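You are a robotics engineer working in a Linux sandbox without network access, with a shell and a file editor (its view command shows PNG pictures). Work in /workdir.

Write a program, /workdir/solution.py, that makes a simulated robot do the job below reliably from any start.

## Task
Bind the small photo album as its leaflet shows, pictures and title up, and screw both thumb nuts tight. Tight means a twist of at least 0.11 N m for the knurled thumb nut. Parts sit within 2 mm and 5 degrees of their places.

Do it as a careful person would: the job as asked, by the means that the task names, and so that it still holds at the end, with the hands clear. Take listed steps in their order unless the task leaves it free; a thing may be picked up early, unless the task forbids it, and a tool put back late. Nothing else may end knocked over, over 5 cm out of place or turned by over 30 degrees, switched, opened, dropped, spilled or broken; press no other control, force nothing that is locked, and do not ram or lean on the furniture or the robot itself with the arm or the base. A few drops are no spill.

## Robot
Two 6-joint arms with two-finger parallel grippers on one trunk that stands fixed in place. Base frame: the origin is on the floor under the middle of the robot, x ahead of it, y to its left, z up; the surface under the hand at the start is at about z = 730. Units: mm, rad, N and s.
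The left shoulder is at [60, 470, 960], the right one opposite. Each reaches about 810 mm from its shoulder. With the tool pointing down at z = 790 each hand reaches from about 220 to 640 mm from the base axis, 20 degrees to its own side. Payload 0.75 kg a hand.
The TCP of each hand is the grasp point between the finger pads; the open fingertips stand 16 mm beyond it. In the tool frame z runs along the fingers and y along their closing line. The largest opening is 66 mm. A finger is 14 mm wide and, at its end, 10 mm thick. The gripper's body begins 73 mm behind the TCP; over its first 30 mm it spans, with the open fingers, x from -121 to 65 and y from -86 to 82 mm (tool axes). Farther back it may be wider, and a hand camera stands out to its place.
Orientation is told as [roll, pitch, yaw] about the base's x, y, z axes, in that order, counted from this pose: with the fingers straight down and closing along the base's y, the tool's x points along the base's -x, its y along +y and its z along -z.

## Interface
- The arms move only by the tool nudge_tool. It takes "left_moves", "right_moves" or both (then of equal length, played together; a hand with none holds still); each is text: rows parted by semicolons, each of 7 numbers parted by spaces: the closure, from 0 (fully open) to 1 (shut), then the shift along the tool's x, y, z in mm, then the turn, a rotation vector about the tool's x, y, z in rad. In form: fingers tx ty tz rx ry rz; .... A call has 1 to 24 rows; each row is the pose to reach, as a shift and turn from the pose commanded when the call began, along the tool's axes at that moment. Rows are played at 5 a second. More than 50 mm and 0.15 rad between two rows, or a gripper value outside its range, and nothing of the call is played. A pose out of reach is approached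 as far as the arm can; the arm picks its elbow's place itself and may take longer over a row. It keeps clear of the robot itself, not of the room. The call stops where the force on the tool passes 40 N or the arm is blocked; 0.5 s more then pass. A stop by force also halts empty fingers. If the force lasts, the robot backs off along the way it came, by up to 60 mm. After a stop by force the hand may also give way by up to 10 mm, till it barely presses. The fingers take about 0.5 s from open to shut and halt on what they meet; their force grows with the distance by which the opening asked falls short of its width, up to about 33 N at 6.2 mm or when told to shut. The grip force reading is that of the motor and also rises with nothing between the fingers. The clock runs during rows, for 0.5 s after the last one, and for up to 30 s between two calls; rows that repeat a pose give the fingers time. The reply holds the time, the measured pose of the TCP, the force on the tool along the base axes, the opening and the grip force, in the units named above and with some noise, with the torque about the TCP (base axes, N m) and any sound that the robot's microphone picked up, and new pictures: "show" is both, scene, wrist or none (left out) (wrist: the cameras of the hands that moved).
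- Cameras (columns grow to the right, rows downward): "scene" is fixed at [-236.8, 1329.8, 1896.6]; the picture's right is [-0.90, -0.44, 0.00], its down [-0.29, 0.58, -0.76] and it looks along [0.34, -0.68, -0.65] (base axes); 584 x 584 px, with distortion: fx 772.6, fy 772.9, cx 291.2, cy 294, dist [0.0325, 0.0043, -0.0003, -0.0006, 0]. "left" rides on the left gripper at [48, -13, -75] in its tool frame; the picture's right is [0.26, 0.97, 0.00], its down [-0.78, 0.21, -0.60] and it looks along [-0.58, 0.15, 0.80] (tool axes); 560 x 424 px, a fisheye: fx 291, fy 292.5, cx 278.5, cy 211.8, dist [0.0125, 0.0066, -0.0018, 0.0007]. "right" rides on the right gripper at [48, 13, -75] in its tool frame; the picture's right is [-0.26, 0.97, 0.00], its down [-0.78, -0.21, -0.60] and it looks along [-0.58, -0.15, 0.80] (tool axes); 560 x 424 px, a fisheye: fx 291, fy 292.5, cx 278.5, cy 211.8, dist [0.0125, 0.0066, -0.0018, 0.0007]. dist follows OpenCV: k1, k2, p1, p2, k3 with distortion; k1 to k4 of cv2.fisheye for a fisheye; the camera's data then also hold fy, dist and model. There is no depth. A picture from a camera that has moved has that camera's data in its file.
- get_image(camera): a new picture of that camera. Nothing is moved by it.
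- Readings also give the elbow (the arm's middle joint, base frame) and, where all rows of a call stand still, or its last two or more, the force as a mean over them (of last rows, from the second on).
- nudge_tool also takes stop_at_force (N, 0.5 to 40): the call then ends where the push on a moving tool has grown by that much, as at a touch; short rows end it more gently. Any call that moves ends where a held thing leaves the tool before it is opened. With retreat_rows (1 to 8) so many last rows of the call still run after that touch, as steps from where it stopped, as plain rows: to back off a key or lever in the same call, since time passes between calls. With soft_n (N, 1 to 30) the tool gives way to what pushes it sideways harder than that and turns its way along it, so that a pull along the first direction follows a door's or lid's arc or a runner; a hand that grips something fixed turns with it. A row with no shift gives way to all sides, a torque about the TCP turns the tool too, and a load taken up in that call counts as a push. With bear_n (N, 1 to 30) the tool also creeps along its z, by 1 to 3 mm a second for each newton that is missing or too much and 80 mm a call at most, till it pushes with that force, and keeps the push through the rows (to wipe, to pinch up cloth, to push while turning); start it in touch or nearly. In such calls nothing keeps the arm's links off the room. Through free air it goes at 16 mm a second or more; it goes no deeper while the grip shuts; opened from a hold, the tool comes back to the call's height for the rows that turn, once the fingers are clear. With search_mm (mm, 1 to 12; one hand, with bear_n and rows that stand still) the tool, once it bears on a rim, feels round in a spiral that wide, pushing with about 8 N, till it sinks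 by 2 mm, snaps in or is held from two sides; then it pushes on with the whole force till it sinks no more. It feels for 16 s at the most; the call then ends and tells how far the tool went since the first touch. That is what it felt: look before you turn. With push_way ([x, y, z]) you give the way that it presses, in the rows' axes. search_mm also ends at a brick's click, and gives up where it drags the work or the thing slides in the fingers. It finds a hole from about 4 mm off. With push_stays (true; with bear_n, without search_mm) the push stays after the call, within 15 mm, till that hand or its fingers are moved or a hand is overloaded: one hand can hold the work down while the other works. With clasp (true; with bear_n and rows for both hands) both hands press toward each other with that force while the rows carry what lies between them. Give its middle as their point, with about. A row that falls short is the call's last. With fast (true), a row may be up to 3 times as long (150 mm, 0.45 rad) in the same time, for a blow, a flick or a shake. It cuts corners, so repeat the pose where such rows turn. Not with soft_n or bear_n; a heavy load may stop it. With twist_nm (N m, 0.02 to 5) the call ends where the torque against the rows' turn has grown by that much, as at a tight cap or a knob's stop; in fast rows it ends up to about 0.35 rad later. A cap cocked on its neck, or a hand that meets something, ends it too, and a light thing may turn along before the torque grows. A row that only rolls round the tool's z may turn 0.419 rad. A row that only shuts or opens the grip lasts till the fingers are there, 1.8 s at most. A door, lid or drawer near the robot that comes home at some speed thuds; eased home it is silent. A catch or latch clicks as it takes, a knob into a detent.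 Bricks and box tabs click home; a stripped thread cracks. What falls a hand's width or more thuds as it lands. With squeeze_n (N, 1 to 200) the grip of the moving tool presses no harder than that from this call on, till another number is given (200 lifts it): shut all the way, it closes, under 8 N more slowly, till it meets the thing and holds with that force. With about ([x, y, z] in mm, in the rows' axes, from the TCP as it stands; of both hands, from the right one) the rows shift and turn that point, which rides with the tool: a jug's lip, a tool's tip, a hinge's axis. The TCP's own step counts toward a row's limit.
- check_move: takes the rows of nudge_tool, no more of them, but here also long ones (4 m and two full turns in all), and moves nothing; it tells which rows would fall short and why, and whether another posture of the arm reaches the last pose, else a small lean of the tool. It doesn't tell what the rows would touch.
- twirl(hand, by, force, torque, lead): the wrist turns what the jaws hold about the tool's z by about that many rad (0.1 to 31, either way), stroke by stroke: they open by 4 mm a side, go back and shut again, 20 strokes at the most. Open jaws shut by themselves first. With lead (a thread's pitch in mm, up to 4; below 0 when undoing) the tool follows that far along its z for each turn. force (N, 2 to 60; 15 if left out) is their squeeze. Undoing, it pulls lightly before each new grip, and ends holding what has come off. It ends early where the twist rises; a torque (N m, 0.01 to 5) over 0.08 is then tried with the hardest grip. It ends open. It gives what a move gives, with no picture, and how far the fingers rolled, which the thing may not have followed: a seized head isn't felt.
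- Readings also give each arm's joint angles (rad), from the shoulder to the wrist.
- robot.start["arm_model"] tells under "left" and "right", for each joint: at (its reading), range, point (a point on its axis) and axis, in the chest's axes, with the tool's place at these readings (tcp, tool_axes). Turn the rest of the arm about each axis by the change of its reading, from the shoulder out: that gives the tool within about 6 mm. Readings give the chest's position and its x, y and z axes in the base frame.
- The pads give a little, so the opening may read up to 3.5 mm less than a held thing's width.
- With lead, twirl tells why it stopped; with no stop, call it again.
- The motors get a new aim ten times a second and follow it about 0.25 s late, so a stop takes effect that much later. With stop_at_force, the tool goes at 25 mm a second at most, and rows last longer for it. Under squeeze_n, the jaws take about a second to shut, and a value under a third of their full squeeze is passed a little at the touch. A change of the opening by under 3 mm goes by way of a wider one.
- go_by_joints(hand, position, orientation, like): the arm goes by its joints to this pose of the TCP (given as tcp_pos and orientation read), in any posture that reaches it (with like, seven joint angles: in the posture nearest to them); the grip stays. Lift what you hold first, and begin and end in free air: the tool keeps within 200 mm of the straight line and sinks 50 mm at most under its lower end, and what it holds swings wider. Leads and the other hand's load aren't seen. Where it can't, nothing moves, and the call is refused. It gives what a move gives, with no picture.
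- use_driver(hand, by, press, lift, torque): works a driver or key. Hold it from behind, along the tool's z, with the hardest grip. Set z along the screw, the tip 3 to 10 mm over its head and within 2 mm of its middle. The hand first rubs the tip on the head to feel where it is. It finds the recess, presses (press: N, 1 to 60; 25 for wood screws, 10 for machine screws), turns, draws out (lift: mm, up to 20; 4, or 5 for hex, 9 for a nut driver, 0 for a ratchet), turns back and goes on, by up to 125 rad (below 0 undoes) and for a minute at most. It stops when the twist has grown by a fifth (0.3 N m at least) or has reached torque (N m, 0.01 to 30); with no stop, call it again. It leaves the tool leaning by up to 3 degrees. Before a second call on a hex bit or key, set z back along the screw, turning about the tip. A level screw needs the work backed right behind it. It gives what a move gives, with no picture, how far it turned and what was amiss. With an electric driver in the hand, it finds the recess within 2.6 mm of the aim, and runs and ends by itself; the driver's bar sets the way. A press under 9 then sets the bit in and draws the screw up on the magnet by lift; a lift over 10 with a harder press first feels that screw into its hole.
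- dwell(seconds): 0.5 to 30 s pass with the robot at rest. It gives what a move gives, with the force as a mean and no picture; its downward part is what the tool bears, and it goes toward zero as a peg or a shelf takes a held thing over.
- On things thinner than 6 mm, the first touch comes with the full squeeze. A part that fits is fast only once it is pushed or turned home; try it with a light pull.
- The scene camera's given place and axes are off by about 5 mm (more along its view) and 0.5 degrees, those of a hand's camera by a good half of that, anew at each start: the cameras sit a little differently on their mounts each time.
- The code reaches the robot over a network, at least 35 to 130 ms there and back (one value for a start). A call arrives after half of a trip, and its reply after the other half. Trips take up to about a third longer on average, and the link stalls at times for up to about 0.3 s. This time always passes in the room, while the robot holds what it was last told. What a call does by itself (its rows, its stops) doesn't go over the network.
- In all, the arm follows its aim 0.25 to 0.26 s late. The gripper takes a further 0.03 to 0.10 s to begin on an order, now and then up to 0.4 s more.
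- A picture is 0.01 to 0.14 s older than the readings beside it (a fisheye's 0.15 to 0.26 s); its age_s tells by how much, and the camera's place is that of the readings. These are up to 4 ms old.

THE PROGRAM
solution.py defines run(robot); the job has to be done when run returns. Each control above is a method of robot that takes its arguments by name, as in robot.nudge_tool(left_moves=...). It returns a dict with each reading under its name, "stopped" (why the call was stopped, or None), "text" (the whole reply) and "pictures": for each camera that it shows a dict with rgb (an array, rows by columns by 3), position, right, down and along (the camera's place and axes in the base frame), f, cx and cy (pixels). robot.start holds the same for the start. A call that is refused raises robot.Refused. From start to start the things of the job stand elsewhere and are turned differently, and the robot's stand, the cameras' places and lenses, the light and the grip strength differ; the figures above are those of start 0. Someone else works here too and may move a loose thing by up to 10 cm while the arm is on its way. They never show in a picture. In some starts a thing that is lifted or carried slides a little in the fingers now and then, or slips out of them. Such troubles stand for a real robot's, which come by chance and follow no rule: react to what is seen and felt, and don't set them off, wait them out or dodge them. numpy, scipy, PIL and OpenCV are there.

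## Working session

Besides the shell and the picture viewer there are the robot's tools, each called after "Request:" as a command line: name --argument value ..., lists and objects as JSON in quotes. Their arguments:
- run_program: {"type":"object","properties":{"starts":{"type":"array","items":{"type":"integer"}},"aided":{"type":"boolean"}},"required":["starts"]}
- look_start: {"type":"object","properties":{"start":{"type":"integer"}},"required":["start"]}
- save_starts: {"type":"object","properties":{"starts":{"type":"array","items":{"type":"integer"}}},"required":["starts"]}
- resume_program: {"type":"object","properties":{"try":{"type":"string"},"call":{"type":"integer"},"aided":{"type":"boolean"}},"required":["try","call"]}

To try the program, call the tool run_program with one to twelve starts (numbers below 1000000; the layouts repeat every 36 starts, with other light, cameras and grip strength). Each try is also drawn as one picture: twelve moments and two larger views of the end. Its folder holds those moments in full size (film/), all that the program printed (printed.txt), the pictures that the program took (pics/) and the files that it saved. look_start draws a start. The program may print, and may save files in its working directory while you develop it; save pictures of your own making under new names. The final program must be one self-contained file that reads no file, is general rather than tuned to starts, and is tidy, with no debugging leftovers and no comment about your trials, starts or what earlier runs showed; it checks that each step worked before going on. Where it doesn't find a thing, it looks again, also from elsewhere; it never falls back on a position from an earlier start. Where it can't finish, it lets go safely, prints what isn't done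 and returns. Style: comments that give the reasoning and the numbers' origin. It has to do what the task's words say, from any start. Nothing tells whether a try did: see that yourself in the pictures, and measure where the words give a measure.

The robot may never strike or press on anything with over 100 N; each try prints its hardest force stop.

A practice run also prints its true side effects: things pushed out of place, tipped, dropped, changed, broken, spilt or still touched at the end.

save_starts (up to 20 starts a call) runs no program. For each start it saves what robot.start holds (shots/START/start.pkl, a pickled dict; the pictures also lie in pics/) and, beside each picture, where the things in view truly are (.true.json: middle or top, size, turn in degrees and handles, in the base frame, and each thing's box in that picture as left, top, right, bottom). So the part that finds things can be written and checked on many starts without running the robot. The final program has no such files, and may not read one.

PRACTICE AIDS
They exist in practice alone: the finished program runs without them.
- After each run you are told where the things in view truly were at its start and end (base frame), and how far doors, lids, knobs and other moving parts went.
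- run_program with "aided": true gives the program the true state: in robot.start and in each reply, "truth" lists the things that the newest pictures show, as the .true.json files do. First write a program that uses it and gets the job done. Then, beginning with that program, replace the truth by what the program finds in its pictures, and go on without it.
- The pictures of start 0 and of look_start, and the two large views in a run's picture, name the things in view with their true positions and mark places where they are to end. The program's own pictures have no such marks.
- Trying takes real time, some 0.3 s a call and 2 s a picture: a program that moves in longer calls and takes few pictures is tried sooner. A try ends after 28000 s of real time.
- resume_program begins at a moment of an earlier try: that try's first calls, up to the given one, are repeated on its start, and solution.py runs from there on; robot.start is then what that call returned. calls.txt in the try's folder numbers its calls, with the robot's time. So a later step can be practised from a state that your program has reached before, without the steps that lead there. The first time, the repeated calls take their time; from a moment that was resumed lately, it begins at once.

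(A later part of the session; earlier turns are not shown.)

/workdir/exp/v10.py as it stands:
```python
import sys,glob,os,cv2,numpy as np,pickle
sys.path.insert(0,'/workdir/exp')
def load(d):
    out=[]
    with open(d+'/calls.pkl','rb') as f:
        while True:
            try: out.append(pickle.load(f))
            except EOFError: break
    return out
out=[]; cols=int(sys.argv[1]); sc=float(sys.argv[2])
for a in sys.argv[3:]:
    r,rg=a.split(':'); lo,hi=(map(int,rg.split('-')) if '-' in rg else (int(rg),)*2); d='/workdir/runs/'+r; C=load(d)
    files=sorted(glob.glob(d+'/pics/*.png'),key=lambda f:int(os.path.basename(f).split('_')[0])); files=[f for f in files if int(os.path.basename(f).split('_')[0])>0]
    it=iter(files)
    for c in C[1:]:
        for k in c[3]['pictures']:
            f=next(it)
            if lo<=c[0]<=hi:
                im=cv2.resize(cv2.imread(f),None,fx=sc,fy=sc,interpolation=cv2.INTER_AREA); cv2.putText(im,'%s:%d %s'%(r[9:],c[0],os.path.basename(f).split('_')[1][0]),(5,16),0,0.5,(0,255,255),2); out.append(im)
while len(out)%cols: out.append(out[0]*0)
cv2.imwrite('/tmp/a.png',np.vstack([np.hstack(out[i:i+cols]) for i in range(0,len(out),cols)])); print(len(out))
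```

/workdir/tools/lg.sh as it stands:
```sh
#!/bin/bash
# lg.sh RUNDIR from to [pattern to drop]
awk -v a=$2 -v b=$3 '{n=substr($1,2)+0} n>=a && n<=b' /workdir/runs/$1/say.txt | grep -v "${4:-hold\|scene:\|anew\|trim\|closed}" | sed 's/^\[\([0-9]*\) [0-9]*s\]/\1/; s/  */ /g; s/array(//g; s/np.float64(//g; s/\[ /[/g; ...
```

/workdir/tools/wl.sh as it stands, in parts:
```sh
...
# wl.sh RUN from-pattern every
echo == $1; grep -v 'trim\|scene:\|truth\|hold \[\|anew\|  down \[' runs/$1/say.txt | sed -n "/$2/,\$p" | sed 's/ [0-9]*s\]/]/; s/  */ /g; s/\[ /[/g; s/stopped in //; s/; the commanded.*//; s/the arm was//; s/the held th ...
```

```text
truly, at the end (base frame, mm): blue album page middle [285.0, 100.0, 750.0], turned -90.0 degrees; orange album page middle [285.0, 101.0, 755.0], turned -90.0 degrees; yellow album page middle [285.0, 100.0, 760.0], turned -90.0 degrees; green album page middle [285.0, 100.0, 765.0], turned -90.0 degrees; album front cover middle [285.0, 101.0, 770.0], turned -90.0 degrees; knurled thumb nut middle [306.0, 40.0, 778.0], turned 101.0 degrees; knurled thumb nut middle [306.0, 160.0, 778.0], turned -172.0 degrees; pink mailer right inner wall middle [320.0, 518.0, 731.0], turned to -0.0 degrees (shut 90.0, open 0.0); pink mailer right wall top middle [320.0, 548.0, 731.0], turned to -0.0 degrees (shut 90.0, open 0.0); pink mailer right outer wall middle [320.0, 579.0, 731.0], turned to -0.0 degrees (shut 90.0, open 0.0); pink mailer right back ear middle [395.0, 589.0, 731.0], turned to 0.0 degrees (shut 90.0, open 0.0); pink mailer right front ear middle [244.0, 589.0, 731.0], turned to -0.0 degrees (shut 90.0, open 0.0); spacer rest middle [314.0, 362.0, 738.0], turned 3.0 degrees; pink mailer right lid wing middle [471.0, 598.0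, 731.0], turned to 0.0 degrees (shut 90.0, open 0.0); pink mailer middle [320.0, 695.0, 731.0], turned -90.0 degrees; pink mailer back wall middle [396.0, 695.0, 731.0], turned to -0.0 degrees (shut 90.0, open 0.0)
truly, parts that move: pink mailer right inner wall turns from 90 (shut) to 0 (open) degrees: -0 at the start, -0 to -0 on the way, -0 at the end; pink mailer right wall top turns from 90 (shut) to 0 (open) degrees: -0 at the start, -0 to -0 on the way, -0 at the end; pink mailer right outer wall turns from 90 (shut) to 0 (open) degrees: -0 at the start, -0 to -0 on the way, -0 at the end; pink mailer right back ear turns from 90 (shut) to 0 (open) degrees: 0 at the start, 0 to 0 on the way, 0 at the end; pink mailer right lid wing turns from 90 (shut) to 0 (open) degrees: 0 at the start, 0 to 0 on the way, 0 at the end; pink mailer right front ear turns from 90 (shut) to 0 (open) degrees: -0 at the start, -0 to -0 on the way, -0 at the end; pink mailer back wall turns from 90 (shut) to 0 (open) degrees: -0 at the start, -0 to -0 on the way, -0 at the end
setbacks 1 calls 864 cpu 123
The album is bound.

start 440: the program ran to its end; ended at 1337 s after 731 calls; force stops 0; side effects: none; picture: runs/038_start440/film.png
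truly, at the start (base frame, mm): blue album page middle [436.0, 129.0, 748.0], turned 179.0 degrees; album spacer middle [197.0, 321.0, 731.0], turned 78.0 degrees; orange album page middle [485.0, -172.0, 748.0], turned 2.0 degrees; album spacer middle [265.0, 226.0, 744.0], turned -92.0 degrees; yellow album page middle [450.0, 314.0, 742.0], turned -174.0 degrees; album spacer middle [472.0, 195.0, 747.0], turned 176.0 degrees; green album page middle [482.0, -83.0, 748.0], turned 2.0 degrees; album spacer middle [356.0, 288.0, 747.0], turned -95.0 degrees; album front cover middle [479.0, 5.0, 748.0], turned 2.0 degrees; knurled thumb nut middle [231.0, -129.0, 737.0], turned 14.0 degrees; knurled thumb nut middle [344.0, -139.0, 737.0], turned -111.0 degrees; album back cover middle [285.0, 0.0, 762.0], turned -90.0 degrees; spacer rest middle [290.0, 293.0, 738.0], turned -5.0 degrees; page rest middle [479.0, 5.0, 738.0], turned -88.0 degrees; pink mailer right inner wall middle [320.0, 418.0, 731.0], turned to -0.0 degrees (shut 90.0, open 0.0); pink mailer right wall top middle [320.0, 448.0, 731.0], turned to -0.0 degrees (shut 90.0, open 0.0)
truly, at the end (base frame, mm): blue album page middle [285.0, 0.0, 750.0], turned -90.0 degrees; album spacer middle [306.0, 0.0, 766.0], turned 90.0 degrees; orange album page middle [285.0, 0.0, 755.0], turned -90.0 degrees; album spacer middle [306.0, 0.0, 756.0], turned 90.0 degrees; yellow album page middle [285.0, 0.0, 760.0], turned -90.0 degrees; album spacer middle [306.0, 0.0, 751.0], turned 90.0 degrees; green album page middle [285.0, 1.0, 765.0], turned -90.0 degrees; album spacer middle [306.0, 0.0, 761.0], turned 90.0 degrees; album front cover middle [285.0, 0.0, 770.0], turned -90.0 degrees; knurled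 thumb nut middle [306.0, 60.0, 778.0], turned -175.0 degrees; knurled thumb nut middle [306.0, -60.0, 778.0], turned 137.0 degrees; pink mailer right outer wall middle [320.0, 479.0, 731.0], turned to -0.0 degrees (shut 90.0, open 0.0); pink mailer right wall top middle [320.0, 448.0, 731.0], turned to -0.0 degrees (shut 90.0, open 0.0); pink mailer right back ear middle [395.0, 489.0, 731.0], turned to 0.0 degrees (shut 90.0, open 0.0); pink mailer right inner wall middle [320.0, 418.0, 731.0], turned to -0.0 degrees (shut 90.0, open 0.0); pink mailer right lid wing middle [471.0, 498.0, 731.0], turned to 0.0 degrees (shut 90.0, open 0.0)
truly, parts that move: pink mailer right inner wall turns from 90 (shut) to 0 (open) degrees: -0 at the start, -0 to -0 on the way, -0 at the end; pink mailer right wall top turns from 90 (shut) to 0 (open) degrees: -0 at the start, -0 to -0 on the way, -0 at the end; pink mailer right outer wall turns from 90 (shut) to 0 (open) degrees: -0 at the start, -0 to -0 on the way, -0 at the end; pink mailer right front ear turns from 90 (shut) to 0 (open) degrees: -0 at the start, -0 to -0 on the way, -0 at the end; pink mailer right back ear turns from 90 (shut) to 0 (open) degrees: 0 at the start, 0 to 0 on the way, 0 at the end; pink mailer right lid wing turns from 90 (shut) to 0 (open) degrees: 0 at the start, 0 to 0 on the way, 0 at the end
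setbacks 0 calls 727 cpu 87
The album is bound.

start 449: the program ran to its end; ended at 3016 s after 1542 calls; force stops 0; side effects: none; picture: runs/038_start449/film.png
truly, at the start (base frame, mm): blue album page middle [483.0, 291.0, 748.0], turned -4.0 degrees; album spacer middle [220.0, 369.0, 747.0], turned -83.0 degrees; orange album page middle [327.0, -93.0, 741.0], turned -174.0 degrees; album spacer middle [264.0, 375.0, 747.0], turned -83.0 degrees; yellow album page middle [299.0, 427.0, 751.0], turned -90.0 degrees; album spacer middle [297.0, 367.0, 747.0], turned -85.0 degrees; green album page middle [452.0, 10.0, 748.0], turned 0.0 degrees; album spacer middle [343.0, 465.0, 744.0], turned -63.0 degrees; album front cover middle [452.0, 99.0, 748.0], turned 0.0 degrees; knurled thumb nut middle [366.0, 9.0, 737.0], turned -48.0 degrees; knurled thumb nut middle [330.0, -89.0, 750.0], turned -117.0 degrees; spacer rest middle [286.0, 377.0, 738.0], turned 7.0 degrees; album back cover middle [285.0, 100.0, 762.0], turned -90.0 degrees; page rest middle [452.0, 99.0, 738.0], turned -90.0 degrees; pink mailer right inner wall middle [287.0, 542.0, 731.0], turned to 0.0 degrees (shut 90.0, open 0.0); pink mailer right wall top middle [284.0, 572.0, 731.0], turned to 0.0 degrees (shut 90.0, open 0.0)
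truly, at the end (base frame, mm): blue album page middle [285.0, 100.0, 750.0], turned -90.0 degrees; album spacer middle [306.0, 100.0, 751.0], turned -90.0 degrees; orange album page middle [285.0, 100.0, 755.0], turned -90.0 degrees; album spacer middle [339.0, 92.0, 731.0], turned -90.0 degrees; yellow album page middle [286.0, 100.0, 762.0], turned -90.0 degrees; album spacer middle [307.0, 100.0, 759.0], turned -90.0 degrees; green album page middle [286.0, 100.0, 767.0], turned -90.0 degrees; album spacer middle [307.0, 100.0, 764.0], turned 90.0 degrees; album front cover middle [286.0, 101.0, 771.0], turned -90.0 degrees; knurled thumb nut middle [290.0, 322.0, 739.0], turned -24.0 degrees; knurled thumb nut middle [307.0, 40.0, 777.0], turned -103.0 degrees; pink mailer right inner wall middle [287.0, 542.0, 732.0], turned to 0.0 degrees (shut 90.0, open 0.0); pink mailer right wall top middle [284.0, 572.0, 732.0], turned to 0.0 degrees (shut 90.0, open 0.0); pink mailer right outer wall middle [280.0, 602.0, 732.0], turned to 0.0 degrees (shut 90.0, open 0.0); pink mailer right back ear middle [353.0, 621.0, 731.0], turned to 0.0 degrees (shut 90.0, open 0.0); spacer rest middle [287.0, 378.0, 738.0], turned 7.0 degrees
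truly, parts that move: pink mailer right inner wall turns from 90 (shut) to 0 (open) degrees: 0 at the start, 0 to 0 on the way, 0 at the end; pink mailer right wall top turns from 90 (shut) to 0 (open) degrees: 0 at the start, 0 to 0 on the way, 0 at the end; pink mailer right outer wall turns from 90 (shut) to 0 (open) degrees: -0 at the start, -0 to -0 on the way, 0 at the end; pink mailer right back ear turns from 90 (shut) to 0 (open) degrees: 0 at the start, 0 to 0 on the way, 0 at the end; pink mailer right lid wing turns from 90 (shut) to 0 (open) degrees: 0 at the start, 0 to 0 on the way, 0 at the end; pink mailer right front ear turns from 90 (shut) to 0 (open) degrees: -0 at the start, -0 to -0 on the way, -0 at the end; pink mailer back wall turns from 90 (shut) to 0 (open) degrees: -0 at the start, -0 to -0 on the way, -0 at the end
setbacks 9 calls 1538 cpu 254
The last setback was that the fingers missed the thumb nut.
Not done: a thumb nut isn't tight.

start 453: the program ran to its end; ended at 2565 s after 1492 calls; force stops 0; side effects: none; picture: runs/038_start453/film.png
truly, at the start (base frame, mm): blue album page middle [277.0, 415.0, 751.0], turned 117.0 degrees; album spacer middle [216.0, 392.0, 747.0], turned -96.0 degrees; orange album page middle [466.0, -67.0, 748.0], turned -2.0 degrees; album spacer middle [260.0, 383.0, 747.0], turned -99.0 degrees; yellow album page middle [506.0, 297.0, 747.0], turned 111.0 degrees; album spacer middle [415.0, 185.0, 745.0], turned -140.0 degrees; green album page middle [469.0, 22.0, 748.0], turned -2.0 degrees; album spacer middle [347.0, 372.0, 747.0], turned -98.0 degrees; album front cover middle [471.0, 111.0, 748.0], turned -2.0 degrees; knurled thumb nut middle [352.0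, -66.0, 737.0], turned 105.0 degrees; knurled thumb nut middle [340.0, 94.0, 737.0], turned -103.0 degrees; spacer rest middle [282.0, 381.0, 738.0], turned -8.0 degrees; album back cover middle [285.0, 100.0, 762.0], turned -90.0 degrees; pink mailer right inner wall middle [320.0, 518.0, 731.0], turned to -0.0 degrees (shut 90.0, open 0.0); page rest middle [471.0, 111.0, 738.0], turned -92.0 degrees; pink mailer right wall top middle [320.0, 548.0, 731.0], turned to -0.0 degrees (shut 90.0, open 0.0)
truly, at the end (base frame, mm): blue album page middle [285.0, 99.0, 750.0], turned -90.0 degrees; orange album page middle [285.0, 100.0, 755.0], turned -90.0 degrees; yellow album page middle [285.0, 100.0, 760.0], turned -90.0 degrees; green album page middle [285.0, 100.0, 765.0], turned -90.0 degrees; album front cover middle [285.0, 100.0, 770.0], turned -90.0 degrees; knurled thumb nut middle [307.0, 40.0, 778.0], turned 6.0 degrees; knurled thumb nut middle [306.0, 160.0, 778.0], turned -132.0 degrees; pink mailer right inner wall middle [320.0, 518.0, 731.0], turned to -0.0 degrees (shut 90.0, open 0.0); pink mailer right wall top middle [320.0, 548.0, 731.0], turned to -0.0 degrees (shut 90.0, open 0.0); pink mailer right outer wall middle [320.0, 579.0, 731.0], turned to -0.0 degrees (shut 90.0, open 0.0); pink mailer right front ear middle [244.0, 589.0, 731.0], turned to -0.0 degrees (shut 90.0, open 0.0); pink mailer right back ear middle [395.0, 589.0, 731.0], turned to 0.0 degrees (shut 90.0, open 0.0); spacer rest middle [282.0, 381.0, 738.0], turned -8.0 degrees; pink mailer right lid wing middle [471.0, 598.0, 731.0], turned to 0.0 degrees (shut 90.0, open 0.0); pink mailer middle [320.0, 695.0, 731.0], turned -90.0 degrees; pink mailer front wall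 middle [243.0, 695.0, 731.0], turned to 0.0 degrees (shut 90.0, open 0.0)
truly, parts that move: pink mailer right inner wall turns from 90 (shut) to 0 (open) degrees: -0 at the start, -0 to -0 on the way, -0 at the end; pink mailer right wall top turns from 90 (shut) to 0 (open) degrees: -0 at the start, -0 to -0 on the way, -0 at the end; pink mailer right outer wall turns from 90 (shut) to 0 (open) degrees: -0 at the start, -0 to -0 on the way, -0 at the end; pink mailer right back ear turns from 90 (shut) to 0 (open) degrees: 0 at the start, 0 to 0 on the way, 0 at the end; pink mailer right lid wing turns from 90 (shut) to 0 (open) degrees: 0 at the start, 0 to 0 on the way, 0 at the end; pink mailer right front ear turns from 90 (shut) to 0 (open) degrees: -0 at the start, -0 to -0 on the way, -0 at the end; pink mailer front wall turns from 90 (shut) to 0 (open) degrees: 0 at the start, 0 to 0 on the way, 0 at the end
setbacks 3 calls 1488 cpu 183
The album is bound.

start 433: the program ran to its end; ended at 1914 s after 985 calls; force stops 0; side effects: none; picture: runs/038_start433/film.png
truly, at the start (base frame, mm): blue album page middle [557.0, 221.0, 742.0], turned 90.0 degrees; album spacer middle [294.0, 200.0, 754.0], turned -72.0 degrees; orange album page middle [332.0, -247.0, 744.0], turned -13.0 degrees; album spacer middle [273.0, 12.0, 731.0], turned 81.0 degrees; yellow album page middle [283.0, 291.0, 745.0], turned 95.0 degrees; album spacer middle [561.0, 60.0, 747.0], turned 8.0 degrees; green album page middle [555.0, -184.0, 748.0], turned -3.0 degrees; album spacer middle [380.0, 301.0, 745.0], turned 115.0 degrees; album front cover middle [524.0, 6.0, 748.0], turned 179.0 degrees; knurled thumb nut middle [335.0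, -234.0, 737.0], turned 18.0 degrees; knurled thumb nut middle [422.0, -115.0, 737.0], turned -130.0 degrees; album back cover middle [335.0, -50.0, 762.0], turned -90.0 degrees; spacer rest middle [357.0, 220.0, 738.0], turned 18.0 degrees; page rest middle [542.0, -9.0, 738.0], turned -96.0 degrees; pink mailer right inner wall middle [370.0, 368.0, 731.0], turned to 0.0 degrees (shut 90.0, open 0.0); pink mailer right wall top middle [370.0, 398.0, 731.0], turned to 0.0 degrees (shut 90.0, open 0.0)
truly, at the end (base frame, mm): blue album page middle [335.0, -50.0, 750.0], turned -90.0 degrees; album spacer middle [356.0, -50.0, 761.0], turned 90.0 degrees; orange album page middle [335.0, -49.0, 755.0], turned -91.0 degrees; album spacer middle [356.0, -50.0, 756.0], turned 89.0 degrees; yellow album page middle [335.0, -50.0, 760.0], turned -90.0 degrees; album spacer middle [356.0, -50.0, 766.0], turned -90.0 degrees; green album page middle [334.0, -50.0, 765.0], turned -90.0 degrees; album spacer middle [356.0, -50.0, 751.0], turned -90.0 degrees; album front cover middle [336.0, -49.0, 770.0], turned -90.0 degrees; knurled thumb nut middle [357.0, 10.0, 778.0], turned -129.0 degrees; knurled thumb nut middle [356.0, -110.0, 778.0], turned 140.0 degrees; pink mailer front wall middle [293.0, 545.0, 731.0], turned to 0.0 degrees (shut 90.0, open 0.0); pink mailer middle [370.0, 545.0, 731.0], turned -90.0 degrees; pink mailer right front ear middle [294.0, 439.0, 731.0], turned to -0.0 degrees (shut 90.0, open 0.0); pink mailer right outer wall middle [370.0, 429.0, 731.0], turned to -0.0 degrees (shut 90.0, open 0.0); pink mailer right wall top middle [370.0, 398.0, 731.0], turned to 0.0 degrees (shut 90.0, open 0.0)
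truly, parts that move: pink mailer right inner wall turns from 90 (shut) to 0 (open) degrees: 0 at the start, 0 to 0 on the way, 0 at the end; pink mailer right wall top turns from 90 (shut) to 0 (open) degrees: 0 at the start, 0 to 0 on the way, 0 at the end; pink mailer right front ear turns from 90 (shut) to 0 (open) degrees: -0 at the start, -0 to -0 on the way, -0 at the end; pink mailer right outer wall turns from 90 (shut) to 0 (open) degrees: -0 at the start, -0 to -0 on the way, -0 at the end; pink mailer right back ear turns from 90 (shut) to 0 (open) degrees: 0 at the start, 0 to 0 on the way, 0 at the end; pink mailer right lid wing turns from 90 (shut) to 0 (open) degrees: 0 at the start, 0 to 0 on the way, 0 at the end; pink mailer back wall turns from 90 (shut) to 0 (open) degrees: -0 at the start, -0 to -0 on the way, -0 at the end; pink mailer front wall turns from 90 (shut) to 0 (open) degrees: 0 at the start, 0 to 0 on the way, 0 at the end
setbacks 9 calls 980 cpu 144
The album is bound.

start 448: the program ran to its end; ended at 1758 s after 975 calls; force stops 0; side effects: none; picture: runs/038_start448/film.png
truly, at the start (base frame, mm): blue album page middle [580.0, 187.0, 748.0], turned -3.0 degrees; album spacer middle [329.0, 382.0, 747.0], turned -100.0 degrees; orange album page middle [516.0, -119.0, 746.0], turned -178.0 degrees; album spacer middle [316.0, 153.0, 731.0], turned 83.0 degrees; yellow album page middle [393.0, 361.0, 751.0], turned -70.0 degrees; album spacer middle [415.0, 368.0, 747.0], turned -100.0 degrees; green album page middle [569.0, 9.0, 748.0], turned -3.0 degrees; album spacer middle [492.0, 419.0, 744.0], turned 42.0 degrees; album front cover middle [575.0, 98.0, 748.0], turned -3.0 degrees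; knurled thumb nut middle [462.0, 77.0, 737.0], turned 82.0 degrees; knurled thumb nut middle [442.0, -30.0, 737.0], turned 142.0 degrees; spacer rest middle [394.0, 371.0, 738.0], turned -10.0 degrees; album back cover middle [385.0, 100.0, 762.0], turned -90.0 degrees; pink mailer right inner wall middle [419.0, 518.0, 731.0], turned to -0.0 degrees (shut 90.0, open 0.0); page rest middle [575.0, 98.0, 738.0], turned -93.0 degrees; pink mailer right wall top middle [419.0, 548.0, 731.0], turned to -0.0 degrees (shut 90.0, open 0.0)
truly, at the end (base frame, mm): blue album page middle [385.0, 101.0, 750.0], turned -90.0 degrees; album spacer middle [406.0, 101.0, 756.0], turned -90.0 degrees; orange album page middle [385.0, 101.0, 755.0], turned -90.0 degrees; album spacer middle [406.0, 101.0, 751.0], turned -90.0 degrees; yellow album page middle [385.0, 101.0, 760.0], turned -90.0 degrees; album spacer middle [406.0, 101.0, 761.0], turned 90.0 degrees; green album page middle [385.0, 101.0, 765.0], turned -90.0 degrees; album spacer middle [406.0, 101.0, 766.0], turned -90.0 degrees; album front cover middle [385.0, 101.0, 770.0], turned -90.0 degrees; knurled thumb nut middle [406.0, 41.0, 778.0], turned -3.0 degrees; knurled thumb nut middle [406.0, 161.0, 778.0], turned 16.0 degrees; pink mailer right front ear middle [344.0, 589.0, 731.0], turned to -0.0 degrees (shut 90.0, open 0.0); pink mailer right inner wall middle [419.0, 518.0, 731.0], turned to -0.0 degrees (shut 90.0, open 0.0); pink mailer right wall top middle [419.0, 548.0, 731.0], turned to -0.0 degrees (shut 90.0, open 0.0); pink mailer right outer wall middle [419.0, 579.0, 731.0], turned to -0.0 degrees (shut 90.0, open 0.0); spacer rest middle [394.0, 371.0, 738.0], turned -10.0 degrees
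truly, parts that move: pink mailer right inner wall turns from 90 (shut) to 0 (open) degrees: -0 at the start, -0 to -0 on the way, -0 at the end; pink mailer right wall top turns from 90 (shut) to 0 (open) degrees: -0 at the start, -0 to -0 on the way, -0 at the end; pink mailer right front ear turns from 90 (shut) to 0 (open) degrees: -0 at the start, -0 to -0 on the way, -0 at the end; pink mailer right outer wall turns from 90 (shut) to 0 (open) degrees: -0 at the start, -0 to -0 on the way, -0 at the end; pink mailer right back ear turns from 90 (shut) to 0 (open) degrees: 0 at the start, 0 to 0 on the way, 0 at the end; pink mailer right lid wing turns from 90 (shut) to 0 (open) degrees: 0 at the start, 0 to 0 on the way, 0 at the end
setbacks 3 calls 971 cpu 122
The album is bound.

start 464: the program ran to its end; ended at 2368 s after 1028 calls; force stops 0; side effects: none; picture: runs/038_start464/film.png
truly, at the start (base frame, mm): blue album page middle [575.0, 245.0, 746.0], turned 85.0 degrees; album spacer middle [327.0, 199.0, 747.0], turned -86.0 degrees; orange album page middle [551.0, -130.0, 748.0], turned 15.0 degrees; album spacer middle [304.0, 124.0, 731.0], turned -81.0 degrees; yellow album page middle [451.0, 242.0, 751.0], turned 131.0 degrees; album spacer middle [436.0, 163.0, 747.0], turned -89.0 degrees; green album page middle [568.0, -39.0, 748.0], turned 3.0 degrees; album spacer middle [419.0, 217.0, 752.0], turned 89.0 degrees; album front cover middle [563.0, 50.0, 748.0], turned 3.0 degrees; knurled thumb nut middle [390.0, -224.0, 737.0], turned -87.0 degrees; knurled thumb nut middle [437.0, -281.0, 737.0], turned -166.0 degrees; album back cover middle [385.0, -50.0, 762.0], turned -90.0 degrees; spacer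 rest middle [393.0, 203.0, 738.0], turned 4.0 degrees; pink mailer right inner wall middle [420.0, 368.0, 731.0], turned to -0.0 degrees (shut 90.0, open 0.0); page rest middle [563.0, 50.0, 738.0], turned -87.0 degrees; pink mailer right wall top middle [420.0, 398.0, 731.0], turned to -0.0 degrees (shut 90.0, open 0.0)
truly, at the end (base frame, mm): blue album page middle [386.0, -49.0, 750.0], turned -90.0 degrees; album spacer middle [407.0, -49.0, 751.0], turned 90.0 degrees; orange album page middle [386.0, -50.0, 755.0], turned -90.0 degrees; album spacer middle [407.0, -49.0, 756.0], turned 90.0 degrees; yellow album page middle [386.0, -49.0, 760.0], turned -90.0 degrees; album spacer middle [407.0, -49.0, 766.0], turned -90.0 degrees; green album page middle [385.0, -49.0, 765.0], turned -90.0 degrees; album spacer middle [407.0, -49.0, 761.0], turned 90.0 degrees; album front cover middle [385.0, -49.0, 770.0], turned -90.0 degrees; knurled thumb nut middle [407.0, 11.0, 778.0], turned 45.0 degrees; knurled thumb nut middle [407.0, -109.0, 778.0], turned 74.0 degrees; pink mailer front wall middle [343.0, 545.0, 731.0], turned to 0.0 degrees (shut 90.0, open 0.0); pink mailer right front ear middle [344.0, 439.0, 731.0], turned to -0.0 degrees (shut 90.0, open 0.0); pink mailer middle [420.0, 545.0, 731.0], turned -90.0 degrees; pink mailer right outer wall middle [420.0, 429.0, 731.0], turned to -0.0 degrees (shut 90.0, open 0.0); pink mailer right wall top middle [420.0, 398.0, 731.0], turned to -0.0 degrees (shut 90.0, open 0.0)
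truly, parts that move: pink mailer right inner wall turns from 90 (shut) to 0 (open) degrees: -0 at the start, -0 to -0 on the way, -0 at the end; pink mailer right wall top turns from 90 (shut) to 0 (open) degrees: -0 at the start, -0 to -0 on the way, -0 at the end; pink mailer right front ear turns from 90 (shut) to 0 (open) degrees: -0 at the start, -0 to -0 on the way, -0 at the end; pink mailer right outer wall turns from 90 (shut) to 0 (open) degrees: -0 at the start, -0 to -0 on the way, -0 at the end; pink mailer right back ear turns from 90 (shut) to 0 (open) degrees: 0 at the start, 0 to 0 on the way, 0 at the end; pink mailer right lid wing turns from 90 (shut) to 0 (open) degrees: 0 at the start, 0 to 0 on the way, 0 at the end; pink mailer front wall turns from 90 (shut) to 0 (open) degrees: 0 at the start, 0 to 0 on the way, 0 at the end
setbacks 1 calls 1023 cpu 103
The album is bound.

start 467: the program ran to its end; ended at 1785 s after 953 calls; force stops 0; side effects: none; picture: runs/038_start467/film.png
truly, at the start (base frame, mm): blue album page middle [299.0, 127.0, 748.0], turned -123.0 degrees; album spacer middle [247.0, -63.0, 731.0], turned 84.0 degrees; orange album page middle [500.0, -351.0, 748.0], turned -177.0 degrees; album spacer middle [404.0, -54.0, 746.0], turned 86.0 degrees; yellow album page middle [466.0, 167.0, 743.0], turned 143.0 degrees; album spacer middle [514.0, 31.0, 747.0], turned 3.0 degrees; green album page middle [515.0, -237.0, 748.0], turned -2.0 degrees; album spacer middle [411.0, 105.0, 750.0], turned -87.0 degrees; album front cover middle [563.0, -105.0, 748.0], turned 125.0 degrees; knurled thumb nut middle [310.0, -309.0, 737.0], turned 2.0 degrees; knurled thumb nut middle [303.0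, -358.0, 737.0], turned -125.0 degrees; album back cover middle [335.0, -150.0, 762.0], turned -90.0 degrees; spacer rest middle [344.0, 102.0, 738.0], turned 2.0 degrees; page rest middle [518.0, -148.0, 738.0], turned -92.0 degrees; pink mailer right inner wall middle [370.0, 268.0, 731.0], turned to -0.0 degrees (shut 90.0, open 0.0); pink mailer right wall top middle [370.0, 298.0, 731.0], turned to -0.0 degrees (shut 90.0, open 0.0)
truly, at the end (base frame, mm): blue album page middle [335.0, -150.0, 750.0], turned -90.0 degrees; album spacer middle [357.0, -149.0, 766.0], turned 90.0 degrees; orange album page middle [334.0, -150.0, 755.0], turned -90.0 degrees; album spacer middle [356.0, -149.0, 756.0], turned 90.0 degrees; yellow album page middle [335.0, -150.0, 760.0], turned -90.0 degrees; album spacer middle [356.0, -150.0, 751.0], turned -90.0 degrees; green album page middle [335.0, -150.0, 765.0], turned -90.0 degrees; album spacer middle [356.0, -149.0, 761.0], turned -90.0 degrees; album front cover middle [335.0, -149.0, 770.0], turned -90.0 degrees; knurled thumb nut middle [356.0, -210.0, 778.0], turned -79.0 degrees; knurled thumb nut middle [356.0, -90.0, 778.0], turned -157.0 degrees; pink mailer left front ear middle [294.0, 551.0, 731.0], turned to -0.0 degrees (shut 90.0, open 0.0); pink mailer middle [370.0, 445.0, 731.0], turned -90.0 degrees; pink mailer front wall middle [293.0, 445.0, 731.0], turned to 0.0 degrees (shut 90.0, open 0.0); pink mailer left outer wall middle [370.0, 561.0, 731.0], turned to -0.0 degrees (shut 90.0, open 0.0); pink mailer left wall top middle [370.0, 592.0, 731.0], turned to -0.0 degrees (shut 90.0, open 0.0)
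truly, parts that move: pink mailer right inner wall turns from 90 (shut) to 0 (open) degrees: -0 at the start, -0 to -0 on the way, -0 at the end; pink mailer right wall top turns from 90 (shut) to 0 (open) degrees: -0 at the start, -0 to -0 on the way, -0 at the end; pink mailer right front ear turns from 90 (shut) to 0 (open) degrees: -0 at the start, -0 to -0 on the way, -0 at the end; pink mailer right outer wall turns from 90 (shut) to 0 (open) degrees: -0 at the start, -0 to -0 on the way, -0 at the end; pink mailer front wall turns from 90 (shut) to 0 (open) degrees: 0 at the start, 0 to 0 on the way, 0 at the end; pink mailer right back ear turns from 90 (shut) to 0 (open) degrees: 0 at the start, 0 to 0 on the way, 0 at the end; pink mailer right lid wing turns from 90 (shut) to 0 (open) degrees: 0 at the start, 0 to 0 on the way, 0 at the end; pink mailer lid turns from 90 (shut) to 0 (open) degrees: -0 at the start, -0 to -0 on the way, -0 at the end
setbacks 2 calls 948 cpu 122
The album is bound.

start 461: the program ran to its end; ended at 1727 s after 937 calls; force stops 0; side effects: none; picture: runs/038_start461/film.png
truly, at the start (base frame, mm): blue album page middle [538.0, 51.0, 748.0], turned 2.0 degrees; album spacer middle [314.0, 244.0, 747.0], turned -103.0 degrees; orange album page middle [548.0, -216.0, 748.0], turned 2.0 degrees; album spacer middle [255.0, 116.0, 731.0], turned -88.0 degrees; yellow album page middle [424.0, 232.0, 748.0], turned 102.0 degrees; album spacer middle [520.0, 217.0, 734.0], turned -10.0 degrees; green album page middle [545.0, -127.0, 748.0], turned 2.0 degrees; album spacer middle [511.0, 286.0, 731.0], turned -45.0 degrees; album front cover middle [542.0, -38.0, 748.0], turned 2.0 degrees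; knurled thumb nut middle [299.0, -277.0, 737.0], turned -149.0 degrees; knurled thumb nut middle [267.0, -206.0, 737.0], turned 87.0 degrees; album back cover middle [335.0, -50.0, 762.0], turned -90.0 degrees; spacer rest middle [378.0, 229.0, 738.0], turned -13.0 degrees; page rest middle [542.0, -38.0, 738.0], turned -88.0 degrees; pink mailer right inner wall middle [370.0, 368.0, 731.0], turned to -0.0 degrees (shut 90.0, open 0.0); pink mailer right wall top middle [370.0, 398.0, 731.0], turned to -0.0 degrees (shut 90.0, open 0.0)
truly, at the end (base frame, mm): blue album page middle [335.0, -51.0, 750.0], turned -90.0 degrees; album spacer middle [357.0, -51.0, 751.0], turned 89.0 degrees; orange album page middle [335.0, -50.0, 755.0], turned -91.0 degrees; album spacer middle [356.0, -50.0, 766.0], turned 90.0 degrees; yellow album page middle [335.0, -50.0, 760.0], turned -90.0 degrees; album spacer middle [357.0, -50.0, 761.0], turned 90.0 degrees; green album page middle [335.0, -50.0, 765.0], turned -91.0 degrees; album spacer middle [357.0, -50.0, 756.0], turned 89.0 degrees; album front cover middle [335.0, -50.0, 770.0], turned -91.0 degrees; knurled thumb nut middle [357.0, 9.0, 778.0], turned 41.0 degrees; knurled thumb nut middle [356.0, -111.0, 778.0], turned -28.0 degrees; pink mailer middle [370.0, 545.0, 731.0], turned -90.0 degrees; pink mailer front wall middle [293.0, 545.0, 731.0], turned to 0.0 degrees (shut 90.0, open 0.0); pink mailer right front ear middle [294.0, 439.0, 731.0], turned to -0.0 degrees (shut 90.0, open 0.0); pink mailer right outer wall middle [370.0, 429.0, 731.0], turned to -0.0 degrees (shut 90.0, open 0.0); pink mailer right wall top middle [370.0, 398.0, 731.0], turned to -0.0 degrees (shut 90.0, open 0.0)
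truly, parts that move: pink mailer right inner wall turns from 90 (shut) to 0 (open) degrees: -0 at the start, -0 to -0 on the way, -0 at the end; pink mailer right wall top turns from 90 (shut) to 0 (open) degrees: -0 at the start, -0 to -0 on the way, -0 at the end; pink mailer right front ear turns from 90 (shut) to 0 (open) degrees: -0 at the start, -0 to -0 on the way, -0 at the end; pink mailer right outer wall turns from 90 (shut) to 0 (open) degrees: -0 at the start, -0 to -0 on the way, -0 at the end; pink mailer right back ear turns from 90 (shut) to 0 (open) degrees: 0 at the start, 0 to 0 on the way, 0 at the end; pink mailer right lid wing turns from 90 (shut) to 0 (open) degrees: 0 at the start, 0 to 0 on the way, 0 at the end; pink mailer back wall turns from 90 (shut) to 0 (open) degrees: -0 at the start, -0 to -0 on the way, -0 at the end; pink mailer front wall turns from 90 (shut) to 0 (open) degrees: 0 at the start, 0 to 0 on the way, 0 at the end
setbacks 1 calls 932 cpu 114
The album is bound.
```

```bash
cd /workdir; grep -v 'trim\|truth\|hold \[\|anew\|  down \[\| pull \|closed\| over \|free \[\|STOP \[' runs/038_start449/say.txt | sed 's/ [0-9]*s\]/]/; s/  */ /g; s/\[ /[/g; s/; the commanded.*//; s/np.float64//g; s/array//g' | cut -c1-190 | head -150
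```

```text
[23] calibrated 37 misfit [2.32 4.02 9.11] [272. 93. 743.8 0. 0.1 -91.3]
[49] calibrated 70 misfit [2.2 6.22 14.03] [280.3 98.4 744.4 0. -0. -90. ]
[61] calibrated 84 misfit [2.61 6.15 11.64] [280.6 99.4 743.9 0. -0. -89.9]
[61] scene: blu [478, 291, 744, 0, 0, -4] n504; spa [216, 369, 745, 12, 2, 97] n279; spa [259, 374, 746, -4, 1, 97] n240; spa [338, 463, 742, 18, 6, 117] n224; spa [292, 366, 745, 10, 1, 96]
[63] PLAN Grasp blue page left cost 0.1 at [478.3 290.6 744.4 -0.5 0.3 -4.3] n504 off 15 tilt -5 ask -0 lift 0.0 direct
[93] in [-0.2 -0.1 -8.5 -0.4 -0.5 -0.2] [-9.17 -8.14] lift 2.4
[101] PLACED blue page (([-0.3, -0.1, -0.3, 0.2, -0. , -0.1]), 304, (0.82))
[101] DONE blue page
[101] PLAN Pull spacer left cost 8.2 at [215.6 368.6 744.8 11.6 1.8 97.1] n279 off 73 tilt 32 ask -6 [76.96 -21.83 0. ]
[108] PLAN Pull spacer left cost 8.9 at [214.8 369. 745.5 0.4 0.2 97.1] n160 off -0 tilt 32 ask -0 [24.81 3.11 0. ]
[114] PLAN Pull spacer left cost 8.4 at [214.3 367.8 745.4 -10.3 0.4 97.5] n169 off 75 tilt 30 ask -8 [86.74 -24. 0. ]
[120] PLAN Pull spacer left cost 8.9 at [213.7 368.7 745. -11.9 0. 97. ] n168 off 0 tilt 32 ask -0 [24.82 3.03 0. ]
[130] hook [2. 1. -0.3 -0.2 0.3 -0.1]
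[131] slid [2.4 0. 0.3 -0.1 0. -0. ] [-4.7, 0.1, 3.0]
[140] scene: spa [339, 464, 742, 20, 6, 117] n165; spa [245, 372, 746, 5, 0, 98] n149; spa [260, 374, 745, -1, 0, 97] n117; spa [293, 365, 746, 2, 0, 96] n63; yel [296, 426, 748, 1, 0, -90] 
[140] PLAN Pull spacer left cost 8.5 at [245. 372.3 746.5 5.1 -0.1 97.6] n149 off 75 tilt 30 ask -9 [86.78 -23.85 0. ]
[150] hook [0.7 1. 1.4 -0.2 0. 0.2]
[151] slid [1.6 0.7 -0.1 -0.2 0.2 0.2] [-5.5, 2.9, 2.2]
[160] scene: spa [233, 365, 746, 18, 1, 121] n257; spa [265, 375, 747, 13, 0, 108] n190; spa [338, 464, 743, 20, 6, 117] n161; spa [292, 365, 746, 1, 0, 96] n49; yel [295, 426, 749, 0, 0, -8
[160] PLAN Grasp yellow page left cost 0.6 at [294.8 426.4 748.6 0.2 -0.2 -87.5] n377 off 45 tilt 40 ask 0 lift 0.4 
[167] PLAN Grasp spacer left cost 3.5 at [232.8 363.9 745.7 -12.5 -0.4 120.3] n127 off 55 tilt 15 ask 12 lift 4.4 direct
[198] in [1.7 1.1 -8.5 1.1 -2.6 0.4] [-11.23 -5.81] lift 0.0
[206] PLACED spacer (([0.4, 0.3, -0.5, -0.7, -0.2, 0. ]), 142, (0.62))
[206] DONE spacer
[206] search for orange page
[249] scene: ora [322, -94, 739, 1, 6, -174] n558; spa [260, 372, 745, -9, 1, 111] n233; spa [292, 365, 746, 1, 0, 96] n49; yel [300, 425, 747, -6, 0, -80] n296; gre [447, 9, 745, -1, 0, -1]
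[249] PLAN Grasp thumb nut right cost 0.0 at [326.3 -88.6 746.3 5.5 -11.1 -0.4] n86 off -2 tilt 5 ask 2 lift 0.0 
[265] rider? orange page up 25 0.26 down 83 0.70
[265] lay down [232. -40. 730. 0. -0. -165.]
[275] PLAN Grasp orange page right cost 1.0 at [322.1 -92.8 738.8 1.1 5.5 -174. ] n238 off 35 tilt 6 ask -0 lift 0.0 direct
[282] unseen
[285] PLAN Grasp orange page right cost 1.4 at [294. -86. 730.1 -0. 0.3 -176.2] n242 off 25 tilt 5 ask 0 lift 2.6 direct
[311] in [-1. 0.2 -9.6 -0.2 0.8 -0.2] [-8.81 -10.57] lift 0.7
[319] PLACED orange page (([-2.1, 1.3, -1.7, 1. , -0.6, -0.1]), 264, (0.74))
[319] DONE orange page
[322] PLAN Grasp spacer left cost 8.0 at [260.1 372.2 744.6 -8.6 1.2 111.2] n233 off 65 tilt 14 ask 9 lift 5.6 direct
[329] PLAN Grasp yellow page left cost 0.2 at [299.8 426.2 748.3 -4.9 0.1 -80.2] n158 off 25 tilt -30 ask 0 lift 0.0 
[337] PLAN Grasp spacer left cost 9.0 at [261. 371.3 745. -6.2 0.5 111.3] n90 off -25 tilt 35 ask 6 lift 5.1 direct
[345] PLAN Grasp yellow page left cost 0.2 at [300. 426. 748.8 -4.2 -0.3 -80.2] n175 off 25 tilt 25 ask -0 lift 0.0 
[352] PLAN Grasp spacer left cost 4.3 at [260.3 371.8 746.4 -4.2 0.6 111.5] n111 off 55 tilt 14 ask 4 lift 4.6 direct
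[359] PLAN Grasp yellow page left cost 0.7 at [299.7 426.1 748.5 -4.3 0.2 -80.2] n173 off -25 tilt -25 ask 0 lift 0.0 
[367] PLAN Grasp spacer left cost 8.7 at [261.1 371.6 745.5 -3. 0.6 111.4] n137 off 75 tilt 14 ask 3 lift 5.2 direct
[399] in [6.4 1.8 -9.8 -0.1 -5.5 -0.5] [-15.53 -4.02] lift 0.0
[408] SETBACK the spacer isn't to be seen in the fingers 
[423] scene: spa [320, 93, 747, 5, 0, 90] n189; spa [302, 100, 773, 0, 1, 90] n180; spa [297, 367, 748, 0, -2, 100] n67; yel [300, 426, 749, -5, 0, -80] n160; gre [447, 9, 745, 1, 0, 0] n249
[423] press down (([0.69, 0.78]), ([19.6 , 16.67]))
[429] DONE spacer
[429] PLAN Grasp yellow page left cost 1.0 at [299.8 426.1 748.6 -4.7 0.2 -80.2] n160 off 25 tilt 15 ask -0 lift 0.0 direct
[450] rider? spacer up 0 0.00 down 25 0.35
[450] rider? spacer up 0 0.00 down 2 0.03
[462] in [-1.1 -1.1 -11.3 0.3 0.2 -0.3] [-10.98 -11.41] lift 2.4
[470] PLACED yellow page (([-0.1, 0.8, -0.1, 0.5, -0.1, -0.1]), 241, (0.72))
[470] DONE yellow page
[470] PLAN Grasp spacer left cost 4.1 at [364.4 411.9 750.5 18. 3.3 118.7] n75 off 25 tilt 17 ask -18 lift 0.0 
[476] PLAN Grasp spacer left cost 1.3 at [298.5 365.9 746.7 -13.4 0.8 97.9] n165 off 35 tilt 14 ask 13 lift 0.0 direct
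[503] in [-0.5 0. -8.9 0.2 -0.3 0.1] [-9.19 -8.67] lift 3.9
[511] PLACED spacer (([-0.3, 0.8, -1.4, 2.3, -0.6, -0.2]), 133, (0.61))
[511] DONE spacer
[511] PLAN Grasp green page left cost 1.5 at [447.2 9.4 745.4 1.2 0.5 -0.4] n249 off 65 tilt -5 ask -0 lift 0.0 direct
[527] rider? thumb nut up 3 0.09 down 20 0.61
[542] in [1. -0.2 -7.2 0.8 -0.7 -0.1] [-7.62 -6.22] lift 0.0
[550] PLACED green page (([0. , 1.5, -0.6, 0.4, -0.4, -0.3]), 326, (0.84))
[550] DONE green page
[550] PLAN Grasp spacer left cost 4.3 at [337.7 464.6 742.2 3.9 7. 116.6] n88 off 5 tilt 28 ask -4 lift 0.0 
[568] lay down [449.5 194.5 746. 0. -0. -150. ]
[580] PLAN Grasp spacer left cost 0.2 at [449.5 194.5 746. 0. -0. -150. ] n105 off 15 tilt -5 ask 0 lift 0.0 direct
[603] lay down [449.5 154.5 746. 0. -0. 0. ]
[613] PLAN Grasp spacer left cost 0.6 at [449.5 154.5 746. 0. -0. 0. ] n176 off 25 tilt -0 ask 0 lift 0.0 direct
[644] in [-0.2 -0.6 -10.1 -0.5 -0.2 0.2] [-10.31 -9.79] lift 4.1
[651] PLACED spacer (([-0.1, -0.1, 0.3, -1.6, -0.4, 0.2]), 155, (0.68))
[651] DONE spacer
[651] PLAN Grasp front cover left cost 0.1 at [447.8 97.4 745.2 1.1 -0.1 -0.4] n224 off 15 tilt -5 ask 0 lift 0.0 direct
[679] in [0.6 1.6 -6.5 1.2 -0.4 0.1] [-6.54 -5.69] lift 6.1
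[686] PLACED front cover (([0.5, 1.6, -0.2, -0.2, 0.1, 0.1]), 271, (0.7))
[686] DONE front cover
[686] PLAN Grasp thumb nut left cost 0.2 at [226.5 -43.9 730.9 3.4 -1.3 -164.9] n58 off -1 tilt 10 ask -3 lift 0.0 direct
[711] gauge 0.6
[720] in [0.6 -1.1 0. -0.2 -0.3 -0.2]
[724] DONE thumb nut
[816] ! nudge_tool stopped in row 9 (left hand): the torque grew by the amount asked
[831] ! nudge_tool stopped in row 8 (left hand): the torque grew by the amount asked
[838] PLAN Grasp thumb nut right cost 10.4 at [357.1 14.2 738.7 179.5 82.8 134.2] n34 off -4 tilt -30 ask 0 lift 0.7 
[853] lay down [328. -64. 731.7 0. -0. -60. ]
[866] PLAN Grasp thumb nut left cost 0.5 at [328. -64. 731.7 0. -0. -60. ] n46 off -0 tilt 5 ask 0 lift 0.0 direct
[892] gauge 3.4
[898] in [-1.6 -0.6 0.3 0.3 0.3 -0.3]
[902] DONE thumb nut
[910] SETBACK there is no nut on the post 
[921] scene: | rests [[450, 96, 90], [282, 381, 8]]
[921] search for thumb nut
[963] scene: thu [300, 146, 776, 3, 85, -1] n61 | rests [[450, 96, 90], [281, 375, 6]]
[965] PLAN Grasp thumb nut left cost 10.3 at [300.4 146.2 775.9 3.2 85.2 -0.8] n61 off -4 tilt 50 ask 0 lift 4.2 
[971] unseen
[983] lay down [364. 92. 730. 0. -0. -165.]
[993] PLAN Grasp thumb nut left cost 0.1 at [364. 92. 730. 0. -0. -165.] n61 off -0 tilt 5 ask 0 lift 0.0 direct
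[1018] gauge 1.5
[1024] in [0. 2.2 1.5 0.5 -0.5 0.1]
[1028] DONE thumb nut
[1044] SETBACK there is no nut on the post 
[1055] scene: thu [376, 171, 728, 2, 0, 0] n81 | rests [[450, 96, 90], [281, 378, 8]]
[1055] PLAN Grasp thumb nut left cost 0.0 at [375.5 171.4 727.6 2.2 0.3 -0. ] n81 off 0 tilt -5 ask -2 lift 0.0 direct
[1080] gauge -0.8
[1090] in [1.2 -1.4 2.1 -0.5 -0.1 0.8]
[1096] gauge -0.5
[1107] in [0.6 -0.3 1.9 0. -0.3 -0. ]
[1111] DONE thumb nut
[1121] SETBACK there is no nut on the post 
[1132] scene: thu [388, 147, 730, 0, 1, 0] n73 | rests [[450, 96, 90], [283, 379, 8]]
[1132] PLAN Grasp thumb nut left cost 0.0 at [388.2 147.4 730.2 0.5 0.9 0. ] n73 off 0 tilt -5 ask -0 lift 0.0 direct
[1153] gauge 2.0
[1158] in [0.6 0.9 1. -0.1 -0.2 0.5]
[1162] DONE thumb nut
[1173] SETBACK there is no nut on the post 
[1184] scene: thu [363, 113, 728, 1, 4, 0] n50 | rests [[453, 97, 88], [282, 380, 6]]
[1184] PLAN Grasp thumb nut left cost 0.0 at [362.8 112.9 728.3 1.4 4.5 0. ] n50 off -0 tilt -5 ask 3 lift 0.0 direct
[1206] gauge -1.5
[1213] in [1.2 0.3 1.5 0. -0.2 -0. ]
[1217] DONE thumb nut
[1232] SETBACK there is no nut on the post 
[1243] scene: thu [379, 217, 728, 1, 4, 0] n73 | rests [[453, 97, 88], [282, 380, 6]]
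[1243] PLAN Grasp thumb nut left cost 0.1 at [378.6 217.4 728.2 1.3 4.1 0.1] n73 off -1 tilt 10 ask 0 lift 0.0 direct
[1268] gauge -0.0
[1279] in [1.1 0.3 1.3 -0.1 -0.6 0.7]
[1283] DONE thumb nut
[1291] SETBACK there is no nut on the post 
[1302] scene: thu [310, 140, 768, -4, -5, 0] n59 | rests [[450, 96, 90], [282, 380, 6]]
[1302] PLAN Grasp thumb nut left cost 0.3 at [310.2 140.5 768.2 -3.5 -5.3 0.1] n59 off 0 tilt -0 ask -4 lift 0.8 direct
[1324] gauge -2.2
[1332] in [-0.9 0.8 1.2 0.4 0. -0.2]
[1336] DONE thumb nut
[1346] SETBACK there is no nut on the post 
[1357] scene: thu [284, 322, 732, -2, 4, 0] n49 | rests [[453, 97, 88], [282, 380, 6]]
[1357] PLAN Grasp thumb nut left cost 1.5 at [283.8 321.5 732.3 -1.7 3.9 -0.1] n49 off 0 tilt -15 ask 4 lift 0.0 direct
[1363] search for thumb nut
[1406] scene: thu [292, 326, 737, 3, 87, -140] n79 | rests [[450, 96, 90], [282, 376, 8]]
[1408] PLAN Grasp thumb nut left cost 51.2 at [291.6 325.7 737.1 3. 87. -139.7] n79 off 8 tilt -0 ask 0 lift 14.0 
[1422] SETBACK the fingers missed the thumb nut 
[1432] scene: | rests [[450, 96, 90], [283, 377, 6]]
[1432] search for thumb nut
[1475] scene: thu [284, 319, 732, -13, 10, -1] n86 | rests [[450, 96, 90], [281, 377, 6]]
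[1477] PLAN Grasp thumb nut left cost 5.3 at [284.4 319.2 732.5 -13.3 9.6 -1.2] n86 off -1 tilt 25 ask -10 lift 0.0 
[1483] PLAN Grasp thumb nut left cost 37.9 at [280.6 315.3 740.2 178.7 84.9 -131.9] n39 off -11 tilt 50 ask -0 lift 12.8 
[1492] unseen
[1495] search for thumb nut
[1538] scene: thu [285, 322, 729, -5, 6, 0] n73 | rests [[450, 96, 90], [282, 375, 6]]
```

```bash
cd /workdir; W=220 tools/lg.sh 038_start449 367 430 'trim\|truth'; python exp/v10.py 3 0.8 038_start449:390-440
```

```text
367 anew Grasp spacer left cost 9.5 at [261.1 371.6 745.5 -3. 0.6 111.4] n137 off 75 tilt 14 ask 3 lift 5.2 direct
367 PLAN Grasp spacer left cost 8.7 at [261.1 371.6 745.5 -3. 0.6 111.4] n137 off 75 tilt 14 ask 3 lift 5.2 direct
375 anew Grasp spacer left cost 7.7 at [259.8 372.6 745.5 -2. 0.6 111.4] n180 off 75 tilt 14 ask 2 lift 4.8 direct
380 down [-0. 0.1 1.7 -0.1 0.2 0.]
382 closed 13.5 [-0.3 0.1 1.6 -0. 0.1 0.]
384 hold [0.5 -0.5 0.5 0. -2. -1.] n46 0.70 13.5
388 hold [0.1 0.2 0. 0. 0.1 0.2] n42 0.64 13.5
391 hold [1.7 -0.1 0.6 0. 0.6 0.1] n38 0.57 13.5
397 over [2. 1.6 4. 0.2 -0.6 -0.]
399 hold [1.6 1. 2. -0. -4.2 -0.] n30 0.45 14.0
399 hold [3.4 1.4 0.6 0. -4.9 -0.2] n31 0.46 14.0
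399 in [6.4 1.8 -9.8 -0.1 -5.5 -0.5] [-15.53 -4.02] lift 0.0
403 hold [0.9 0. 0.8 -0. 0.9 0.3] n37 0.54 14.0
406 over [-0.1 -0.3 -1.2 -0.1 1.4 -0.2]
408 hold [0.2 0.7 2.2 0. -4.6 0.1] n19 0.24 14.0
408 hold [-1.6 0.4 5.2 -0. -2.9 0.1] n22 0.31 14.0
408 SETBACK the spacer isn't to be seen in the fingers 
423 scene: spa [320, 93, 747, 5, 0, 90] n189; spa [302, 100, 773, 0, 1, 90] n180; spa [297, 367, 748, 0, -2, 100] n67; yel [300, 426, 749, -5, 0, -80] n160; gre [447, 9, 745, 1, 0, 0] n249; fro [449, 98, 746, 0, 1, -1] n
423 press down ([0.69, 0.78]), [19.6 , 16.67]))
429 DONE spacer
429 PLAN Grasp yellow page left cost 1.0 at [299.8 426.1 748.6 -4.7 0.2 -80.2] n160 off 25 tilt 15 ask -0 lift 0.0 direct
9
```

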